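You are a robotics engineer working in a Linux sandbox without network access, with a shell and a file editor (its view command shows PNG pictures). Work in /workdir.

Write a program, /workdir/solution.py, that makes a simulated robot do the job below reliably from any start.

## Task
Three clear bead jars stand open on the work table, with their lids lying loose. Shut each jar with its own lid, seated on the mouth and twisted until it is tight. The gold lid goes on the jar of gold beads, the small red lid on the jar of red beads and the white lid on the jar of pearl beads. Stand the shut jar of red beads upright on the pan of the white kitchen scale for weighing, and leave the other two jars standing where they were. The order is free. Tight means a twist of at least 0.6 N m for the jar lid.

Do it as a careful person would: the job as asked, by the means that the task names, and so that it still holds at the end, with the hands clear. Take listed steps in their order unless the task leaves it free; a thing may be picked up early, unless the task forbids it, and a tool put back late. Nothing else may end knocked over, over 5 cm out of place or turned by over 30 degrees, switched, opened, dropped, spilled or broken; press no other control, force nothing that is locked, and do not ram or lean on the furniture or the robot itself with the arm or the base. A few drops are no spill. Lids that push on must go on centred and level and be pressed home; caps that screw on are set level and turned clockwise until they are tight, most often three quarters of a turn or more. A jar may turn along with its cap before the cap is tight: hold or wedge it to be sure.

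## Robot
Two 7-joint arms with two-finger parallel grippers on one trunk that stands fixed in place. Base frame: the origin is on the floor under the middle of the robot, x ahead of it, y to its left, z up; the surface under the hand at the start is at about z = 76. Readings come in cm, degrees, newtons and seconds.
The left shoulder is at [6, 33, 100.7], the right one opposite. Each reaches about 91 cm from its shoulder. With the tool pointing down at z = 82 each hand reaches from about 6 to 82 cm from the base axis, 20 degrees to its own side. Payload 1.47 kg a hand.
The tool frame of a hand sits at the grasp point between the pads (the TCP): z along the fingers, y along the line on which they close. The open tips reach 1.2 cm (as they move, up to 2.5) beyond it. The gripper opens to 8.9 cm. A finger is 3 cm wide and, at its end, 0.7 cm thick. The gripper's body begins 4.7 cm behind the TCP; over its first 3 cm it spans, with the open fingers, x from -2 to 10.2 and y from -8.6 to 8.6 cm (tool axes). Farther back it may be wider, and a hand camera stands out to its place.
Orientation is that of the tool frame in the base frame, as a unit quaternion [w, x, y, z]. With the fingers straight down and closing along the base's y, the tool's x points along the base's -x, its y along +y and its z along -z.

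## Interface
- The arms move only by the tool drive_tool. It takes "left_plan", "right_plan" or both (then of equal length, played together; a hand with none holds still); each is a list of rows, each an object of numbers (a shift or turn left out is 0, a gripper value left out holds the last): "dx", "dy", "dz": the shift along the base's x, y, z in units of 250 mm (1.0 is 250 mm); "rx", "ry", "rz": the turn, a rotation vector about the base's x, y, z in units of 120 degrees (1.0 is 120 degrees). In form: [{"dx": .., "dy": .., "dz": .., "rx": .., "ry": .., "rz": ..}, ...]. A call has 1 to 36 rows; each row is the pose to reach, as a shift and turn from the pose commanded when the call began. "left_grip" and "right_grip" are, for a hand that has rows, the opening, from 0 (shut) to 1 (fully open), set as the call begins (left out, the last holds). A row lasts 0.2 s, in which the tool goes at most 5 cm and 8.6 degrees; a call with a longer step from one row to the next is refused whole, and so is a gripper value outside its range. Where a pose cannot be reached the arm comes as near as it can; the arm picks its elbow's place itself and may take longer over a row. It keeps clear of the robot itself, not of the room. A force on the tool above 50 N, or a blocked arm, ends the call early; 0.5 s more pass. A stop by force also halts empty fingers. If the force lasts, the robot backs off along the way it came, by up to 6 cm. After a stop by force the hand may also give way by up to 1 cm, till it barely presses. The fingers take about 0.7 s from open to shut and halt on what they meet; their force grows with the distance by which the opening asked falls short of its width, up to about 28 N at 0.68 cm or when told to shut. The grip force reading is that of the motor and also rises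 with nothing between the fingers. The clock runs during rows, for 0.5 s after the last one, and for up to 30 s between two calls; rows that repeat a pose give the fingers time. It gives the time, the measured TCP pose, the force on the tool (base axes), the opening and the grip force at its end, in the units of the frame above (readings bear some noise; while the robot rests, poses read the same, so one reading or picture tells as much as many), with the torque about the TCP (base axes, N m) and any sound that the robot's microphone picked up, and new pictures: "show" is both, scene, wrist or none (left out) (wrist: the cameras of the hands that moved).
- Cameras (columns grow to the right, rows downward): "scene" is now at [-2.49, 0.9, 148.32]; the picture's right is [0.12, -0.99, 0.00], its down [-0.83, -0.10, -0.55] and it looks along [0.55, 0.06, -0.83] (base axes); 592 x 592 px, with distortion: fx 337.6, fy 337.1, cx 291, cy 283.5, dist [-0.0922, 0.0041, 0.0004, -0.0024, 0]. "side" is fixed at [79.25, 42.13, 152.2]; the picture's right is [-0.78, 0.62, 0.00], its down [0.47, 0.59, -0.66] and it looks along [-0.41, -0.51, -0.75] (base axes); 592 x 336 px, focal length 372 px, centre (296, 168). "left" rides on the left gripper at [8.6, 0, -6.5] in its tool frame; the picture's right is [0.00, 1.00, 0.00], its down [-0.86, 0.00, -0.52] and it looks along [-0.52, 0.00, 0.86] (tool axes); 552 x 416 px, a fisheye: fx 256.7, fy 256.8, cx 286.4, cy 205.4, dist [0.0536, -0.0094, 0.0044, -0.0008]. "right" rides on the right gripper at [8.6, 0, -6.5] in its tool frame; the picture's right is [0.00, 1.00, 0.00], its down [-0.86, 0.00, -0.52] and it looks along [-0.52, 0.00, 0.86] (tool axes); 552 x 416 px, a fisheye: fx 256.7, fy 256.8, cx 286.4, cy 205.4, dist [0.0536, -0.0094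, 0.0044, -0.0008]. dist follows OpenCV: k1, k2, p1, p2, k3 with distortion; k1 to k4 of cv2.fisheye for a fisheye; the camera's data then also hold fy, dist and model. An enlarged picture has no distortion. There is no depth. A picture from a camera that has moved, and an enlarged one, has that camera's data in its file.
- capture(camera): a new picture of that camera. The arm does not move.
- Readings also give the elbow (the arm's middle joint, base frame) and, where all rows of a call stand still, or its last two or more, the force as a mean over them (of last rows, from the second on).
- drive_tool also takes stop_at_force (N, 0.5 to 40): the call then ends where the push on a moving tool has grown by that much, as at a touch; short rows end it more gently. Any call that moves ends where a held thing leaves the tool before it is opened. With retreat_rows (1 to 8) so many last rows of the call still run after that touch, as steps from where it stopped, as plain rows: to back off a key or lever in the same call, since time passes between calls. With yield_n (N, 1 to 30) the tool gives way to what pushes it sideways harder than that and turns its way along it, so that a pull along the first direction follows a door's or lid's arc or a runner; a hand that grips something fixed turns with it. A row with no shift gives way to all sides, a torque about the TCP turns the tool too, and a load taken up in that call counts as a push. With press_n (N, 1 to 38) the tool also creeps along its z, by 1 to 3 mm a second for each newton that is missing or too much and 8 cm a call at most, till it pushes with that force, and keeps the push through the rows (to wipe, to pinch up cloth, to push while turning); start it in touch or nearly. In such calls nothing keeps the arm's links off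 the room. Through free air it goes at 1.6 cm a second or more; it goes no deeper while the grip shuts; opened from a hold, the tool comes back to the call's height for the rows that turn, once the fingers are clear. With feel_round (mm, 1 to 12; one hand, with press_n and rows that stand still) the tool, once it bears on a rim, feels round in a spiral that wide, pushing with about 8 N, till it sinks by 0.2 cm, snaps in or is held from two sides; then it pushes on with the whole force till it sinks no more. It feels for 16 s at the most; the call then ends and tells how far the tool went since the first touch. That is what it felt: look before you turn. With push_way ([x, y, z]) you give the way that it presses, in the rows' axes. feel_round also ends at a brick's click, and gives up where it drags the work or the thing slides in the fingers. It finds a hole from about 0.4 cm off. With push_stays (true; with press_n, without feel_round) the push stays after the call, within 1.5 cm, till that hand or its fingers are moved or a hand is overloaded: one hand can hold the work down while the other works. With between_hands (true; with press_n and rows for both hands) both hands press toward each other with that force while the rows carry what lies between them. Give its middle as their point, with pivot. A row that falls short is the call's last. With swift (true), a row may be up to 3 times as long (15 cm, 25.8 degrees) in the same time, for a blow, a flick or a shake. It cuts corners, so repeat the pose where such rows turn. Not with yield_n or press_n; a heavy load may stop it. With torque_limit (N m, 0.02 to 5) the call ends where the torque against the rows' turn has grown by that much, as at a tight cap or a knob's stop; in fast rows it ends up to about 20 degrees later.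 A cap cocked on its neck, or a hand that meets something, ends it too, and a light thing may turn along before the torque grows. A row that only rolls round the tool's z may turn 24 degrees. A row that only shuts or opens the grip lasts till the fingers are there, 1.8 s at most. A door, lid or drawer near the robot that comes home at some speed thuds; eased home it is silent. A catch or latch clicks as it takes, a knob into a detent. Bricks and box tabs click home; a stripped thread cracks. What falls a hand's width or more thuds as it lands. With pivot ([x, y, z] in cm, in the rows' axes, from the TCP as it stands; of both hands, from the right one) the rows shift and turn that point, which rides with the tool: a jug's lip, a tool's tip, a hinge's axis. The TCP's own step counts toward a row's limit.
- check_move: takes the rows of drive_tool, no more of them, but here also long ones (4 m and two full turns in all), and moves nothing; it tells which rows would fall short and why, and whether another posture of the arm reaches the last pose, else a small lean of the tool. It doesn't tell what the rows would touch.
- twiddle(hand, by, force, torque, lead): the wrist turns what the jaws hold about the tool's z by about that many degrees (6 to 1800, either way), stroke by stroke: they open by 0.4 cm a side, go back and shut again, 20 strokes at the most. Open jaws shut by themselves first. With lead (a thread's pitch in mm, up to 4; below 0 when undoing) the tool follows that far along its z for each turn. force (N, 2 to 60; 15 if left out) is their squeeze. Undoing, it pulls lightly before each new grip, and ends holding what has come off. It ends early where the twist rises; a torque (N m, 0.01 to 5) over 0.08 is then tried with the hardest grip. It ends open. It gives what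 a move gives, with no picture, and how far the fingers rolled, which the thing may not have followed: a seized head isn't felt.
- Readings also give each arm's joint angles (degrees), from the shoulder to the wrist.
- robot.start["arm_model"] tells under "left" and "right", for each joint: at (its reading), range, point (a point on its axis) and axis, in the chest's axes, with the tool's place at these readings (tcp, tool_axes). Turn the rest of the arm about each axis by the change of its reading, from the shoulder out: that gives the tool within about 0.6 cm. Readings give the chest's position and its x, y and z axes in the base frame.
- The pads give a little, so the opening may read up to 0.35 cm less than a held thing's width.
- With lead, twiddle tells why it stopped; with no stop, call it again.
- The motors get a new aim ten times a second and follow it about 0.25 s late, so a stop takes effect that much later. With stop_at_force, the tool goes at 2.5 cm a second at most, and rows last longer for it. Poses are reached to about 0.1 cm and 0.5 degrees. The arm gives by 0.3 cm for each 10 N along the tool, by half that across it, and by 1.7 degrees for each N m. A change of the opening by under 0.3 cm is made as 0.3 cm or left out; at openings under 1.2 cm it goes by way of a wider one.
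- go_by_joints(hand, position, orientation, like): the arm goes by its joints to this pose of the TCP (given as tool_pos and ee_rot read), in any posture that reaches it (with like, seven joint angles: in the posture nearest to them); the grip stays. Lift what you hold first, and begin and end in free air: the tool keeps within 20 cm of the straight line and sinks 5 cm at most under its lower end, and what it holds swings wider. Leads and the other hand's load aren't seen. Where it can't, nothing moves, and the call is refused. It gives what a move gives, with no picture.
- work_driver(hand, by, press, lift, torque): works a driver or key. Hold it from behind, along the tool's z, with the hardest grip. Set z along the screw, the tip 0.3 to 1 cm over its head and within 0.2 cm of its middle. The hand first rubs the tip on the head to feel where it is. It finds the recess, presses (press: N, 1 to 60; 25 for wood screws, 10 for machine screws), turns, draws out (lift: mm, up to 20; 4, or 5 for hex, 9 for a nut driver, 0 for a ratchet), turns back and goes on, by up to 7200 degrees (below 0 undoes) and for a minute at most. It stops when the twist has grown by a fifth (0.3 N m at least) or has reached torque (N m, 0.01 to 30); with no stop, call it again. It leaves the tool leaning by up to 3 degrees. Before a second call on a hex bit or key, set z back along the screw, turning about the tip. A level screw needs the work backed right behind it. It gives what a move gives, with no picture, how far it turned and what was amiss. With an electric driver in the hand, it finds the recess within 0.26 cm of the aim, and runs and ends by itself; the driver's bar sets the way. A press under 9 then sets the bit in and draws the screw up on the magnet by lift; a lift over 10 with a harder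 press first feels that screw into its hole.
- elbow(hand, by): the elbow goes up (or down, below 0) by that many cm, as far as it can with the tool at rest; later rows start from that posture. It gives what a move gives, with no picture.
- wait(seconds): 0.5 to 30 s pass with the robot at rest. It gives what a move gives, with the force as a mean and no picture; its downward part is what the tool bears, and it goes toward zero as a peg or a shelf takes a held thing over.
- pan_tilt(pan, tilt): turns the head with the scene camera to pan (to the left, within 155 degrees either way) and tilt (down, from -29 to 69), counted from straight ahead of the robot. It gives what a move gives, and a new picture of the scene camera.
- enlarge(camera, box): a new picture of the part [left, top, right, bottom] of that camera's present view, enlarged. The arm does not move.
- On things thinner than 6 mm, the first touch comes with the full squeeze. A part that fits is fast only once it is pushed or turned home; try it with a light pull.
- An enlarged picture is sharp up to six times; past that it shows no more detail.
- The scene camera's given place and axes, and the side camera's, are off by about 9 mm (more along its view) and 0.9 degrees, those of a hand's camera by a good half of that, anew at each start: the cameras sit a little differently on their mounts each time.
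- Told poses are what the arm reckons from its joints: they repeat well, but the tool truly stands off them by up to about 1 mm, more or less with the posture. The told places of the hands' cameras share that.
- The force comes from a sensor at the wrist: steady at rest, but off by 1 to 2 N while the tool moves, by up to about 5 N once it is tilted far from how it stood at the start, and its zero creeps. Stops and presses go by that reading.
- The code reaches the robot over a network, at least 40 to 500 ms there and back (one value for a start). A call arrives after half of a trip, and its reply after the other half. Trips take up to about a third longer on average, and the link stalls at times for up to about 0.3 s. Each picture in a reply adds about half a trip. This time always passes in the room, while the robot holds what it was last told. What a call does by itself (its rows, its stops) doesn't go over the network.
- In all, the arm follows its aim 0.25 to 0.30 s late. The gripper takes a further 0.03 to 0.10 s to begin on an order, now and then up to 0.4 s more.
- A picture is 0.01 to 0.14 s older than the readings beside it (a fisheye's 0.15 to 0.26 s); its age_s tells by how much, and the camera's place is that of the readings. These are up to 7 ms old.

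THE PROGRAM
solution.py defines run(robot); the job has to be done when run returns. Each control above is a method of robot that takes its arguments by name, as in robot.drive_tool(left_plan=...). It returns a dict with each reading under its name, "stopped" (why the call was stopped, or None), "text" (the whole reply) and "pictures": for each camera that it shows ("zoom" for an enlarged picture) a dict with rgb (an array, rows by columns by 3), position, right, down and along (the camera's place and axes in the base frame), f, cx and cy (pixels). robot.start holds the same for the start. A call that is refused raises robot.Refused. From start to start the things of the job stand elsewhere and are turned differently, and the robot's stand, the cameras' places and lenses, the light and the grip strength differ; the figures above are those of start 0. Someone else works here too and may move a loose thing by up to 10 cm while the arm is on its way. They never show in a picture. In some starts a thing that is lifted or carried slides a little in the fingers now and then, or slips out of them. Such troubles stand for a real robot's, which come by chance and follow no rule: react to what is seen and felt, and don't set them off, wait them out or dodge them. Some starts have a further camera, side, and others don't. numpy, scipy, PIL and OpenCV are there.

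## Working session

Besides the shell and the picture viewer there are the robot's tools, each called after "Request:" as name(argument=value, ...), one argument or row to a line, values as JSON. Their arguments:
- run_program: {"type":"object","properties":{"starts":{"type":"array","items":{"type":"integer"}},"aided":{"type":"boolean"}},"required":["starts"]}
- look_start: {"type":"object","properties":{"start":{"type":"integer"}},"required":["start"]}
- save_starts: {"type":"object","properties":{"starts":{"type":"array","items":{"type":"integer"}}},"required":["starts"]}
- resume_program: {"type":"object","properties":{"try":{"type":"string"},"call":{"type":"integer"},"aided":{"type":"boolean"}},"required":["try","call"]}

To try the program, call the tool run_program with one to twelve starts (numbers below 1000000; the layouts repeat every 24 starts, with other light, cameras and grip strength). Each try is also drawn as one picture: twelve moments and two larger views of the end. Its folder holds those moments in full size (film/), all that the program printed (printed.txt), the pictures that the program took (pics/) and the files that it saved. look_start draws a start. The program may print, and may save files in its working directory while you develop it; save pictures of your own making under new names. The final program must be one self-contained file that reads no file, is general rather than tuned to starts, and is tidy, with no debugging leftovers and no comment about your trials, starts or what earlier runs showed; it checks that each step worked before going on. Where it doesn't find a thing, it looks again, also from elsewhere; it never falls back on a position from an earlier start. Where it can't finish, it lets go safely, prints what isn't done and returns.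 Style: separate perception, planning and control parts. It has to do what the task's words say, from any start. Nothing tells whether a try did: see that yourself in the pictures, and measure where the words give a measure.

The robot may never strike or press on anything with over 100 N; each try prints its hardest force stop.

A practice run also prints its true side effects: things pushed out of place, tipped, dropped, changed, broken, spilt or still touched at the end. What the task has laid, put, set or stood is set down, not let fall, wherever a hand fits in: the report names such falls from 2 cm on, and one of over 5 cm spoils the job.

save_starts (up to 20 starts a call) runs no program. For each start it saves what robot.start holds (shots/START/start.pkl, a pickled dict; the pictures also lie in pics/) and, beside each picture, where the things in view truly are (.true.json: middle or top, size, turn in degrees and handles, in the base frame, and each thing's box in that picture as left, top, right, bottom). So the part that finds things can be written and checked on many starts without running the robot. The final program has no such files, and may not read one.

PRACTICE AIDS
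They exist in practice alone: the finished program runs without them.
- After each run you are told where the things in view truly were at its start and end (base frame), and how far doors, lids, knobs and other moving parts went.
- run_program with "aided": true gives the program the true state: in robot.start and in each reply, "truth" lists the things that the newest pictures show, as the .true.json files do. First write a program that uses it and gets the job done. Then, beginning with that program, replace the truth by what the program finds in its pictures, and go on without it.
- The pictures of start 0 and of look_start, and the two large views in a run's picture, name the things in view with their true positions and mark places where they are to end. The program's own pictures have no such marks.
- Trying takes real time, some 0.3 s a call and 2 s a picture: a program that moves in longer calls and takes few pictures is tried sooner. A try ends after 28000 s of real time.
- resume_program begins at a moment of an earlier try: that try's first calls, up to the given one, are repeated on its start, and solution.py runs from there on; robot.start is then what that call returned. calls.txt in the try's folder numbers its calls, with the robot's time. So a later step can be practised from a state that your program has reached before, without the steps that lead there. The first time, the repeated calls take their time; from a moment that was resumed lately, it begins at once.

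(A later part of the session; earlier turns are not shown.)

```bash
cd /workdir && cat src/b_perception.py
```

```text
# ======================================================================================
# Perception
# ======================================================================================

COLLAR_HEIGHT, COLLAR_RADIUS, COLLAR_TUBE = 7.45, 2.155, 0.14
LID_TOP_RADIUS = 2.25
SCALE_BUTTON, SCALE_PAN = np.array([-6.7, -4.25]), np.array([1.8, 0.0])


class View:
    """A picture with its camera. Its three channels are redness, yellowness and whiteness."""

    def __init__(self, picture, camera, robot_balls):
        self.camera = camera
        self.lens = {key: value for key, value in picture.items() if key != "rgb"}
        self.told_eye = np.array(picture["position"], float)
        self.told_axes = np.array([picture["right"], picture["down"], picture["along"]], float)
        self.eye, self.axes = self.told_eye, self.told_axes
        rgb = picture["rgb"].astype(np.float32)
        grey = rgb.mean(2)
        lit = (grey > np.percentile(grey, 40)) & (rgb.max(2) < 250)
        if lit.any():
            cast = np.median(rgb[lit] / grey[lit, None], 0)
            rgb = np.where(rgb.min(2, keepdims=True) < 250, np.minimum(rgb / cast, 255), rgb)
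        red, green, blue = np.moveaxis(rgb, 2, 0)
        self.channels = np.dstack([red - green - 0.5 * np.abs(green - blue), green - blue, rgb.min(2)])
        self.open = np.ones(grey.shape, np.uint8)
        if self.lens.get("model") == "fisheye":
            rows, columns = np.indices(grey.shape)
            across, down = (columns - self.lens["cx"]) / self.lens["f"], (rows - self.lens["cy"]) / self.lens["f"]
            self.open[(np.hypot(across, down) > 1.08) | (down > 0.66)] = 0
        self.open = self.open_beside(robot_balls)

    def correct(self, error):
        """Allow for the shift and turn of the camera on its mount."""
        self.eye = self.told_eye + error[:3] @ self.told_axes
        self.axes = Rotation.from_rotvec(error[3:]).as_matrix().T @ self.told_axes

    def open_beside(self, balls):
        """The pixels that still show the room if these balls stand in the way."""
        mask = self.open.copy()
        ranges = distance(balls[:, :3], self.eye)
        ahead = (balls[:, :3] - self.eye) @ self.axes[2] > 0.4 * ranges
        for ball, span in zip(balls[ahead], ranges[ahead]):
            if span > ball[3] + 2.0:
                radius = 1.1 * self.lens["f"] * np.arcsin(ball[3] / span) + 3
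                cv2.circle(mask, tuple(int(v) for v in self.project(ball[:3])), int(radius), 0, -1)
        return mask

    def project(self, points):
        x, y, z = np.moveaxis((points - self.eye) @ self.axes.T, -1, 0)
        lens = self.lens
        if lens.get("model") == "fisheye":
            off_axis = np.maximum(np.hypot(x, y), 1e-9)
            angle = np.minimum(np.arctan2(off_axis, z), 1.5)
            scale = angle * np.polyval(np.r_[lens["dist"][::-1], 1.0], angle ** 2) / off_axis
            x, y = x * scale, y * scale
        else:
            z = np.maximum(z, 0.6 * np.hypot(x, y) + 1e-9)
            x, y = x / z, y / z
            if lens.get("model") == "radial":
                k1, k2, p1, p2, k3 = lens["dist"]
                square = x * x + y * y
                scale = np.polyval([k3, k2, k1, 1.0], square)
                x, y = (x * scale + 2 * p1 * x * y + p2 * (square + 2 * x * x),
                        y * scale + 2 * p2 * x * y + p1 * (square + 2 * y * y))
        return np.stack([lens["cx"] + lens["f"] * x, lens["cy"] + lens.get("fy", lens["f"]) * y], -1)

    def sample(self, points, image=None):
        """The picture's values at a two-dimensional array of points, and which of them it shows."""
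        pixels = self.project(points).astype(np.float32)
        values = cv2.remap(self.channels if image is None else image, pixels, None, cv2.INTER_LINEAR,
                           borderMode=cv2.BORDER_REPLICATE)
        return values, cv2.remap(self.open, pixels, None, cv2.INTER_NEAREST) > 0

    def shows(self, centre, radius):
        """Whether a level disc lies open to this camera, and is seen in enough detail."""
        rim = centre + at_height(radius * unit(np.arange(0, 360, 30.0)), 0.0)
        return self.grain(centre) < 0.2 and self.sample(rim[None])[1].mean() > 0.9

    def grain(self, point):
        """How many cm of a level plane a pixel spans at that point, at the most."""
        return self.pixel_size(point) * distance(point, self.eye) / max(self.eye[2] - point[2], 0.1)

    def pixel_size(self, point):
        """How many cm a pixel spans at that point."""
        return distance(point, self.eye) / self.lens["f"]


class Grid:
    """A level grid over the part of the table that the hands can work on."""

    def __init__(self, step, low=(24.0, -58.0), high=(100.0, 58.0)):
        self.step, self.low = step, np.array(low, float)
        axes = [np.arange(a, b + step / 2, step) for a, b in zip(low, high)]
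        self.places = np.stack(np.meshgrid(*axes, indexing="ij"), -1)
        self.shape = self.places.shape[:2]

    def shifted(self, image, offset):
        """What the image holds at that offset from each place."""
        along_rows, along_columns = np.asarray(offset) / self.step
        matrix = np.float32([[1, 0, -along_columns], [0, 1, -along_rows]])
        return cv2.warpAffine(image, matrix, image.shape[1::-1], borderMode=cv2.BORDER_REPLICATE)

    def mean_around(self, image, width):
        return cv2.blur(image, (int(width / self.step) | 1,) * 2)

    def peaks(self, scores, least, count=12):
        """Place and score of the highest local peaks."""
        tops = (scores >= least) & (scores == ndimage.maximum_filter(scores, int(3.0 / self.step)))
        order = np.argsort(-scores[tops])[:count]
        return zip(self.places[tops][order], scores[tops][order])


@dataclass
class Sighting:
    view: View
    colour: str
    point: np.ndarray
    score: float
    heading: float = 0.0

    def at(self, height):
        """Where the line of sight passes that height."""
        eye = self.view.eye
        return eye + (self.point - eye) * (height - eye[2]) / (self.point[2] - eye[2])

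    def doubt(self):
        return 0.04 + 0.4 * self.view.grain(self.point)


def soften(contrast):
    """Squash contrasts of the three channels into -0.6 to 1, so that no single one prevails."""
    return np.clip(contrast / (np.abs(contrast) + np.float32([15, 15, 10])), -0.6, 1)


def level_picture(view, grid, height):
    """The picture laid onto the grid at that height, and the places where it shows a lid's width."""
    image, shown = view.sample(at_height(grid.places, height))
    clear = grid.mean_around(shown.astype(np.float32), 2 * LID_RADIUS) > 0.8
    steep = distance(grid.places, view.eye[:2]) < 2.2 * (view.eye[2] - height)
    return cv2.GaussianBlur(image, (0, 0), 0.1 / grid.step), clear & steep


def sight_collars(view, grid, height):
    """Open jars, told by the thin coloured ring under their mouth."""
    image, usable = level_picture(view, grid, height)
    scores, directions = 0.0, unit(np.arange(0, 360, 18.0))
    for direction in directions:
        inner, ring_in, ring_out, outer = (grid.shifted(image, (COLLAR_RADIUS + d) * direction)
                                           for d in (-0.55, -0.08, 0.08, 0.55))
        ground = 0.7 * np.maximum(inner, outer) + 0.3 * np.minimum(inner, outer)
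        scores += soften(np.maximum(ring_in, ring_out) - ground) / len(directions)
    return [Sighting(view, colour, at_height(place, height), score + (0.0 if colour == "white" else 0.12))
            for channel, colour in enumerate(COLOURS)
            for place, score in grid.peaks(scores[..., channel] * usable, 0.35 if colour == "white" else 0.22)]


def sight_lids(view, grid, height):
    """Lids with their top at that height: plain discs that stand out from what lies around."""
    image, usable = level_picture(view, grid, height)
    scores, directions = 0.0, unit(np.arange(0, 360, 18.0))
    for direction in directions:
        inner, outer, beyond = (grid.shifted(image, (LID_TOP_RADIUS + d) * direction) for d in (-0.3, 0.3, 1.0))
        further_in = grid.shifted(image, (LID_TOP_RADIUS - 0.9) * direction)
        edge = soften(inner - outer - 0.6 * np.abs(further_in - inner))
        scores += (0.65 * edge + 0.35 * soften(inner - beyond)).max(2) / len(directions)
    detail = image - cv2.GaussianBlur(image, (0, 0), 0.4 / grid.step)
    scores /= 1 + grid.mean_around(detail ** 2, 2.4).max(2) / 100
    points = [(at_height(place, height), score) for place, score in grid.peaks(scores * usable, 0.33)]
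    return [Sighting(view, lid_colour(view, point), point, score) for point, score in points]


def lid_colour(view, top):
    """A lid's colour, from its top and also from its wall, as glare can turn a top white."""
    facing = bearing(view.eye - top) + np.arange(-50, 51, 10.0)
    face = top + at_height(1.3 * unit(np.linspace(0, 330, len(facing))), 0.0)
    wall = top + at_height(LID_RADIUS * unit(facing), -0.45 * LID_HEIGHT)
    redness, yellowness, whiteness = np.median(view.sample(np.stack([face, wall]))[0], 1).T
    tints = [(redness / (whiteness + 40)).max(), (yellowness / (whiteness + 40)).max(), 0.22]
    return COLOURS[np.argmax(tints)]


def scale_pattern():
    """Pairs of a lighter and a darker spot on the scale's top (its x runs away from the display):
    across its rim, round its display and round its button; and the weight of each pair."""
    half_x, half_y = SCALE_LENGTH / 2, SCALE_WIDTH / 2
    rim = [[(x, side * (half_y - 0.5)), (x, side * (half_y + 0.4))] for x in range(-6, 7, 2) for side in (-1, 1)]
    rim += [[(side * (half_x - 0.4), y), (side * (half_x + 0.4), y)] for y in (-4, -2, 0, 2, 4) for side in (-1, 1)]
    display = [[(-5.0, y), (-5.9, y)] for y in (-2.5, -1.5, 0, 1.5, 2.5)] + [[(x, 3.5), (x, 2.5)] for x in (-7.2, -6.2)]
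    button = [[SCALE_BUTTON + 1.35 * way, SCALE_BUTTON + 0.65 * way] for way in unit(np.arange(-135, 46, 30.0))]
    weights = [np.full(len(part), share / len(part)) for part, share in ((rim, 0.5), (display, 0.25), (button, 0.25))]
    return np.array(rim + display + button, float), np.concatenate(weights)


def turned(points, heading):
    """Level points of a thing's own frame, with the thing turned to that heading."""
    ahead = unit(heading)
    return points[..., :1] * ahead + points[..., 1:] * ahead[..., ::-1] * [-1, 1]


def sight_scale(view, grid, believed=None):
    """The kitchen scale, tried out where it is believed to be and round each dark spot that could be its button."""
    height = TABLE_Z + SCALE_HEIGHT
    pairs, weights = scale_pattern()
    smooth = cv2.GaussianBlur(view.channels[..., 2], (0, 0), 1.0)

    def best_of(centres, headings):
        spots = centres[:, None] + turned(pairs.reshape(-1, 2), headings[:, None])
        values, shown = (a.reshape(len(centres), -1, 2) for a in view.sample(at_height(spots, height), smooth))
        contrast, counted = values[..., 0] - values[..., 1], shown.all(2) * weights
        scores = (counted * contrast / (np.abs(contrast) + 12)).sum(1) / np.maximum(counted.sum(1), 0.6)
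        best = np.argmax(scores)
        return centres[best], headings[best], scores[best]

    image, usable = level_picture(view, grid, height)
    spots = (grid.mean_around(image[..., 2], 3.0) - grid.mean_around(image[..., 2], 1.4)) * usable
    headings = np.arange(-180, 180, 2.0)
    guesses = [best_of(place - turned(SCALE_BUTTON, headings), headings) for place, _ in grid.peaks(spots, 15.0, 30)]
    guesses = sorted(guesses, key=lambda guess: -guess[2])[:2] + ([(*believed, 0.0)] if believed else [])
    steps = np.array(list(itertools.product(range(-3, 4), repeat=3)), float)
    sightings = []
    for centre, heading, score in guesses:
        for size in (0.25, 0.08):
            centre, heading, score = best_of(centre + size * steps[:, :2], heading + 5 * size * steps[:, 2])
        pan, shown = view.sample(at_height(centre + turned(Grid(0.5, (-3, -5), (5, 5)).places, heading), height), smooth)
        steps_across = np.abs(np.diff(pan, 2, axis=0))[shown[1:-1]]
        expected = believed and distance(centre, believed[0]) < 1.0
        if score > 0.68 and (expected or shown.mean() > 0.3 and np.percentile(steps_across, 80) < 8.0):
            sightings.append(Sighting(view, "white", at_height(centre, height), score, heading))
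    return sightings


def outline(kind, centre, eye):
    """Points on the edges that a collar or a lid shows to that eye, and the outward way across each."""
    radial = at_height(unit(bearing(eye - centre) + np.arange(-180, 180, 2.0)), 0.0)
    points = centre + (COLLAR_RADIUS if kind == "collar" else LID_TOP_RADIUS) * radial
    if kind == "lid":
        near = radial[radial @ (eye - centre) > LID_RADIUS]
        points, radial = np.r_[points, centre + LID_RADIUS * near - [0, 0, LID_HEIGHT]], np.r_[radial, near]
    across = np.cross(np.cross([0, 0, 1.0], radial), eye - points)
    across /= np.linalg.norm(across, axis=1, keepdims=True)
    if kind == "collar":
        return np.r_[points + COLLAR_TUBE * across, points - COLLAR_TUBE * across], np.r_[across, -across]
    return points, across


def search_outline(view, kind, colour, centre, reach, depth, blur, steps):
    """Shift a collar or a lid's top, up to `reach` sideways and `depth` along the line of sight. Gives the
    centres at which its outline lies on the picture's edges, each with how well (1 at most), best first."""
    points, across = outline(kind, centre, view.eye)
    offsets = np.arange(-90, 91) * (1.5 * reach + 0.5 * depth + 4 * blur) / 90
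    spacing = offsets[1] - offsets[0]
    values = view.sample(points[:, None] + offsets[:, None] * across[:, None])[0]
    values, across = ndimage.uniform_filter1d(values, 5, axis=0)[::2], across[::2]
    falls = -ndimage.gaussian_filter1d(values, blur / spacing, axis=1, order=1) * 2.5 * blur / spacing
    edges = np.maximum(falls[..., COLOURS.index(colour)], 0) if kind == "collar" else np.linalg.norm(falls, axis=2)
    ways = np.array([[reach, 0, 0], [0, reach, 0], depth * (centre - view.eye) / distance(centre, view.eye)])
    shares = np.linspace(-1, 1, 2 * steps + 1)
    shifts = np.stack(np.meshgrid(shares, shares, shares if depth else [0.0]), -1) @ ways
    columns = shifts @ across.T / spacing + 90
    rows = np.broadcast_to(np.arange(len(across)), columns.shape)
    scores = ndimage.map_coordinates(edges / (edges + 15.0), [rows, columns], order=1).mean(-1)
    tops = scores == ndimage.maximum_filter(scores, 5)
    return sorted(zip(centre + shifts[tops], scores[tops]), key=lambda found: -found[1])


def fit_outline(view, kind, colour, centre, reach=0.4, depth=0.0):
    """The best fit of a collar or a lid's top near that centre, from coarse to fine; and how good it is."""
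    pixel = view.pixel_size(centre)
    coarse = search_outline(view, kind, colour, centre, reach, depth, max(reach / 12, pixel), 14)
    fits = []
    for guess in [centre] + [found for found, _ in coarse[:5 if depth else 1]]:
        for share, blur in ((3, 0.03), (9, 0.015)):
            guess, fit = search_outline(view, kind, colour, guess, reach / share, depth / share,
                                        max(blur, 0.7 * pixel), 6)[0]
        fits.append((guess, fit))
    return max(fits, key=lambda found: found[1])


def agree(sightings, views, slack):
    """The group of sightings that the views back best, less what speaks against it; and that backing."""
    best, best_backing = [], 0.0
    for seed in sightings:
        group, backing = [], 0.0
        for view in views:
            near = [s for s in sightings if s.view is view
                    and distance(s.point, seed.point) < slack[view.camera] + slack[seed.view.camera]]
            if near:
                group.append(max(near, key=lambda s: s.score))
                backing += group[-1].score - 0.4
            elif view.shows(seed.point, LID_RADIUS):
                backing -= 0.15
        if backing > best_backing:
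            best, best_backing = group, backing
    return best, best_backing


def calibrate(groups):
    """How the cameras truly sit on their mounts, from things that were seen from several places.
    Gives a shift and a turn for each camera, in its own axes."""
    sightings = [(number, s) for number, group in enumerate(groups) for s in group]
    cameras = ("scene",) + HANDS
    spread = np.outer([1.0, 0.55, 0.55], [0.7, 0.7, 1.7, 0.012, 0.012, 0.012])
    things = np.array([number for number, _ in sightings])
    mounts = np.array([cameras.index(s.view.camera) for _, s in sightings])
    eyes = np.array([s.view.told_eye for _, s in sightings])
    axes = np.array([s.view.told_axes for _, s in sightings])
    rays = np.array([s.view.axes @ (s.point - s.view.eye) for _, s in sightings])
    heights = np.array([s.point[2] for _, s in sightings])
    noise = np.array([s.doubt() for _, s in sightings])

    def misfit(unknowns):
        errors, places = unknowns[:18].reshape(3, 6), unknowns[18:].reshape(-1, 2)
        true_eyes = eyes + np.einsum("ni,nij->nj", errors[mounts, :3], axes)
        true_rays = np.einsum("ni,nij->nj", Rotation.from_rotvec(errors[mounts, 3:]).apply(rays), axes)
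        hits = true_eyes + true_rays * ((heights - true_eyes[:, 2]) / true_rays[:, 2])[:, None]
        return np.r_[((hits[:, :2] - places[things]) / noise[:, None]).ravel(), (errors / spread).ravel()]

    unknowns = np.r_[np.zeros(18), np.ravel([np.mean([s.point[:2] for s in group], 0) for group in groups])]
    for loss in ("soft_l1", "cauchy"):
        unknowns = optimize.least_squares(misfit, unknowns, loss=loss, f_scale=2.5, x_scale="jac").x
    return dict(zip(cameras, unknowns[:18].reshape(3, 6)))


def carve_clutter(views, grid, heights, explained):
    """Which cells over the table may hold something unknown. Such a cell lies on an edge in all the
    pictures that show it (free air has a plain background in some), and rests on another such cell."""
    busy, plain, from_hand = np.zeros((3,) + grid.shape + (len(heights),))
    for view in views:
        smooth = cv2.GaussianBlur(view.channels, (0, 0), 1.3)
        slope = np.sqrt(sum(np.gradient(smooth, axis=axis) ** 2 for axis in (0, 1)).sum(2)) / (smooth[..., 2] + 60)
        edges = slope > max(0.025, 3.0 * np.median(slope[view.open > 0]))
        to_edge = cv2.distanceTransform((~edges).astype(np.uint8), cv2.DIST_L2, 3)
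        for level, height in enumerate(heights):
            cells = at_height(grid.places, height)
            pixels, shown = view.sample(cells, to_edge)
            size = view.pixel_size(cells)
            shown &= size < 0.25
            near_edge = pixels * size < 0.5 * grid.step
            busy[..., level] += shown & near_edge
            plain[..., level] += shown & ~near_edge
            from_hand[..., level] += shown & (view.camera in HANDS)
    filled = (busy >= 2) & (from_hand > 0) & (plain <= 0.2 * busy) & ~explained
    for level in range(1, len(heights)):
        below = filled[..., level - 1]
        filled[..., level] &= ndimage.binary_dilation(below) if level % 2 else below
    return filled


@dataclass
class Table:
    """What is on the table. `feet` holds the middle of the underside of each jar and loose lid,
    under (kind, colour); `homes` holds where the jars that the robot has shifted belong. Jars in `lidded`
    have their lid on top, those in `shut` have it tight. `misses` lists where things were sought in vain."""
    feet: dict = field(default_factory=dict)
    homes: dict = field(default_factory=dict)
    lidded: set = field(default_factory=set)
    shut: set = field(default_factory=set)
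    misses: list = field(default_factory=list)
    scale: tuple = None
    clutter_distance: np.ndarray = None
    bare: np.ndarray = None
    known_top: list = field(default_factory=list)

    CELLS, LEVELS = Grid(1.0), TABLE_Z + np.arange(30.0)

    def things(self):
        return [(kind, colour) for colour in COLOURS for kind in SIZES if kind == "jar" or colour not in self.lidded]

    def mark(self, thing):
        """What a thing is told by, and how high that is over its foot."""
        if thing[0] == "jar" and thing[1] not in self.lidded:
            return "collar", COLLAR_HEIGHT
        return "lid", SIZES[thing[0]][1]

    def ruled_out(self, thing, place):
        return sum(sought == thing and distance(place[:2], foot[:2]) < 2.0 for sought, foot in self.misses) >= 2

    def on_scale(self, place):
        if not self.scale:
            return False
        return (np.abs(turned(place[:2] - self.scale[0], -self.scale[1])) < [SCALE_LENGTH / 2, SCALE_WIDTH / 2]).all()

    def with_thing_at(self, thing, foot):
        return replace(self, feet={**self.feet, thing: foot})

    def pan(self):
        return at_height(self.scale[0] + turned(SCALE_PAN, self.scale[1]), TABLE_Z + SCALE_HEIGHT)

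    def red_is_on_pan(self):
        return bool(self.scale) and distance(self.feet.get(("jar", "red"), 0.0), self.pan()) < 1.5

    def room(self, balls, without=()):
        """How far each ball is from the nearest jar, lid or scale."""
        level, height = balls[..., :2], balls[..., 2]
        gaps = [np.full(height.shape, 50.0)]
        for thing, foot in self.feet.items():
            if thing not in without:
                radius, tall = SIZES[thing[0]]
                gaps.append(np.hypot(np.maximum(distance(level, foot[:2]) - radius, 0),
                                     np.maximum(height - foot[2] - tall, 0)))
        if self.scale and "scale" not in without:
            local = turned(level - self.scale[0], -self.scale[1])
            aside = distance(np.maximum(np.abs(local) - [SCALE_LENGTH / 2 - 2, SCALE_WIDTH / 2 - 2], 0), 0) - 2
            gaps.append(np.hypot(np.maximum(aside, 0), np.maximum(height - TABLE_Z - SCALE_HEIGHT, 0)))
            gaps.append(np.hypot(np.maximum(distance(local, SCALE_BUTTON) - 1.5, 0),
                                 np.maximum(height - TABLE_Z - SCALE_HEIGHT - 0.8, 0)))
        return np.min(gaps, 0) - balls[..., 3]

    def room_in_clutter(self, balls):
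        cells = np.moveaxis(balls[..., :3] - np.r_[self.CELLS.low, TABLE_Z], -1, 0)
        return ndimage.map_coordinates(self.clutter_distance, cells, order=1, cval=20.0) - balls[..., 3]

    def map_clutter(self, views):
        """Note where other things stand in the way, and where the table is bare."""
        places = np.broadcast_to(self.CELLS.places[:, :, None], self.CELLS.shape + (len(self.LEVELS), 2))
        cells = np.concatenate([at_height(places, self.LEVELS), np.zeros(places.shape[:3] + (1,))], 3)
        filled = carve_clutter(views, self.CELLS, self.LEVELS, self.room(cells) < 1.6)
        parts, count = ndimage.label(filled, np.ones((3, 3, 3)))
        filled &= (np.bincount(parts.ravel()) >= 25)[parts]
        self.bare = ndimage.distance_transform_edt(~filled[..., :2].any(2))
        filled[..., :3] = False
        self.clutter_distance = ndimage.distance_transform_edt(~filled) if filled.any() else np.full(filled.shape, 20.0)
        self.known_top = [foot[:2] for foot in self.feet.values()] + ([self.scale[0]] if self.scale else [])

    def free_spots(self, thing):
        """Bare places for that thing, within the part of the table top that is known to bear things."""
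        corners = np.float32([place + [ahead, 0] for place in self.known_top for ahead in (0, 6)])
        hull = cv2.convexHull(corners)
        spots = self.CELLS.places[::3, ::3][self.bare[::3, ::3] > 4.0]
        spots = at_height(spots[[cv2.pointPolygonTest(hull, (x, y), False) >= 0 for x, y in spots]], TABLE_Z)
        clear = self.room(np.c_[spots, np.full(len(spots), JAR_RADIUS)], [thing]) > 2.0
        for colour, home in self.homes.items():
            if ("jar", colour) != thing:
                clear &= distance(spots, home) > 8.0
        return spots[clear]


ROUGH_SLACK, FINE_SLACK = {"scene": 4.0, "left": 1.0, "right": 1.0}, {"scene": 0.6, "left": 0.5, "right": 0.5}


def mean_point(group):
    return np.average([s.point for s in group], 0, [s.doubt() ** -2 for s in group])


def sight_things(table, views, slack):
    """The sightings of each jar and loose lid that the views show. The place where a thing is
    believed to be is favoured, and no spot in a picture counts for two things."""
    grid, seen, groups = Grid(0.2), {}, {}
    for thing in table.things():
        kind, height = table.mark(thing)
        if height not in seen:
            sight = sight_collars if kind == "collar" else sight_lids
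            seen[height] = [s for view in views for s in sight(view, grid, TABLE_Z + height)]
            for s in seen[height]:
                if table.on_scale(s.at(s.point[2] + SCALE_HEIGHT)):
                    s.point = s.at(s.point[2] + SCALE_HEIGHT)
        taken = [mean_point(group) for group in groups.values()]
        sightings = [s for s in seen[height] if s.colour == thing[1] and s.view.grain(s.point) < 0.3
                     and all(distance(s.at(point[2]), point) > 1.5 for point in taken)
                     and not table.ruled_out(thing, s.point)]
        for s in sightings:
            if thing in table.feet and distance(s.point[:2], table.feet[thing][:2]) < 1.2:
                s.score += 0.15
        group, backing = agree(sightings, views, slack)
        if backing > 0.2:
            groups[thing] = [replace(s, point=fit_outline(s.view, kind, thing[1], s.point)[0]) for s in group]
    return groups


def find_things(table, views):
    """The foot of each jar and loose lid that the views show."""
    return {thing: mean_point(group) - [0, 0, table.mark(thing)[1]]
            for thing, group in sight_things(table, views, FINE_SLACK).items()}


def find_scale(table, views):
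    """Middle and heading of the scale, or None."""
    jars = [np.r_[foot + [0, 0, height], JAR_RADIUS] for thing, foot in table.feet.items() if thing[0] == "jar"
            for height in (1.5, 4.5, 7.5)]
    views = [copy.copy(view) for view in views]
    for view in views:
        view.open = view.open_beside(np.reshape(jars, (-1, 4)))
    sightings = [s for view in views for s in sight_scale(view, Grid(0.2), table.scale)]
    group, _ = agree(sightings, views, FINE_SLACK)
    return (mean_point(group)[:2], max(group, key=lambda s: s.score).heading) if group else None


def find_mounts(table, views):
    """Calibrate the cameras on the things that they show, and correct the views."""
    mounts = {}
    for slack in (ROUGH_SLACK, FINE_SLACK):
        groups = list(sight_things(table, views, slack).values())
        if groups:
            mounts = calibrate(groups)
            for view in views:
                view.correct(mounts[view.camera])
    return mounts


def find_near(view, table, thing, reach=1.5):
    """The foot of a thing from one close picture, if it is about where it is believed to be; else None."""
    kind, height = table.mark(thing)
    believed = table.feet[thing] + [0, 0, height]
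    grid = Grid(0.1, believed[:2] - 6.0, believed[:2] + 6.0)
    sightings = (sight_collars if kind == "collar" else sight_lids)(view, grid, believed[2])
    near = [s for s in sightings if s.colour == thing[1] and distance(s.point, believed) < reach]
    if not near:
        return None
    centre, fit = fit_outline(view, kind, thing[1], max(near, key=lambda s: s.score).point)
    return centre - [0, 0, height] if thing[0] == "jar" or fit > 0.47 else None


def lies_upside_down(view, foot):
    """Whether the lid there shows a light rim round a dark hollow."""
    rings = at_height(np.array([2.12, 1.8])[:, None, None] * unit(np.arange(0, 360, 5.0)), LID_HEIGHT)
    rim, hollow = view.sample(foot + rings)[0].sum(2)
    return np.percentile(rim / np.maximum(hollow, 1.0), 75) > 1.2
```

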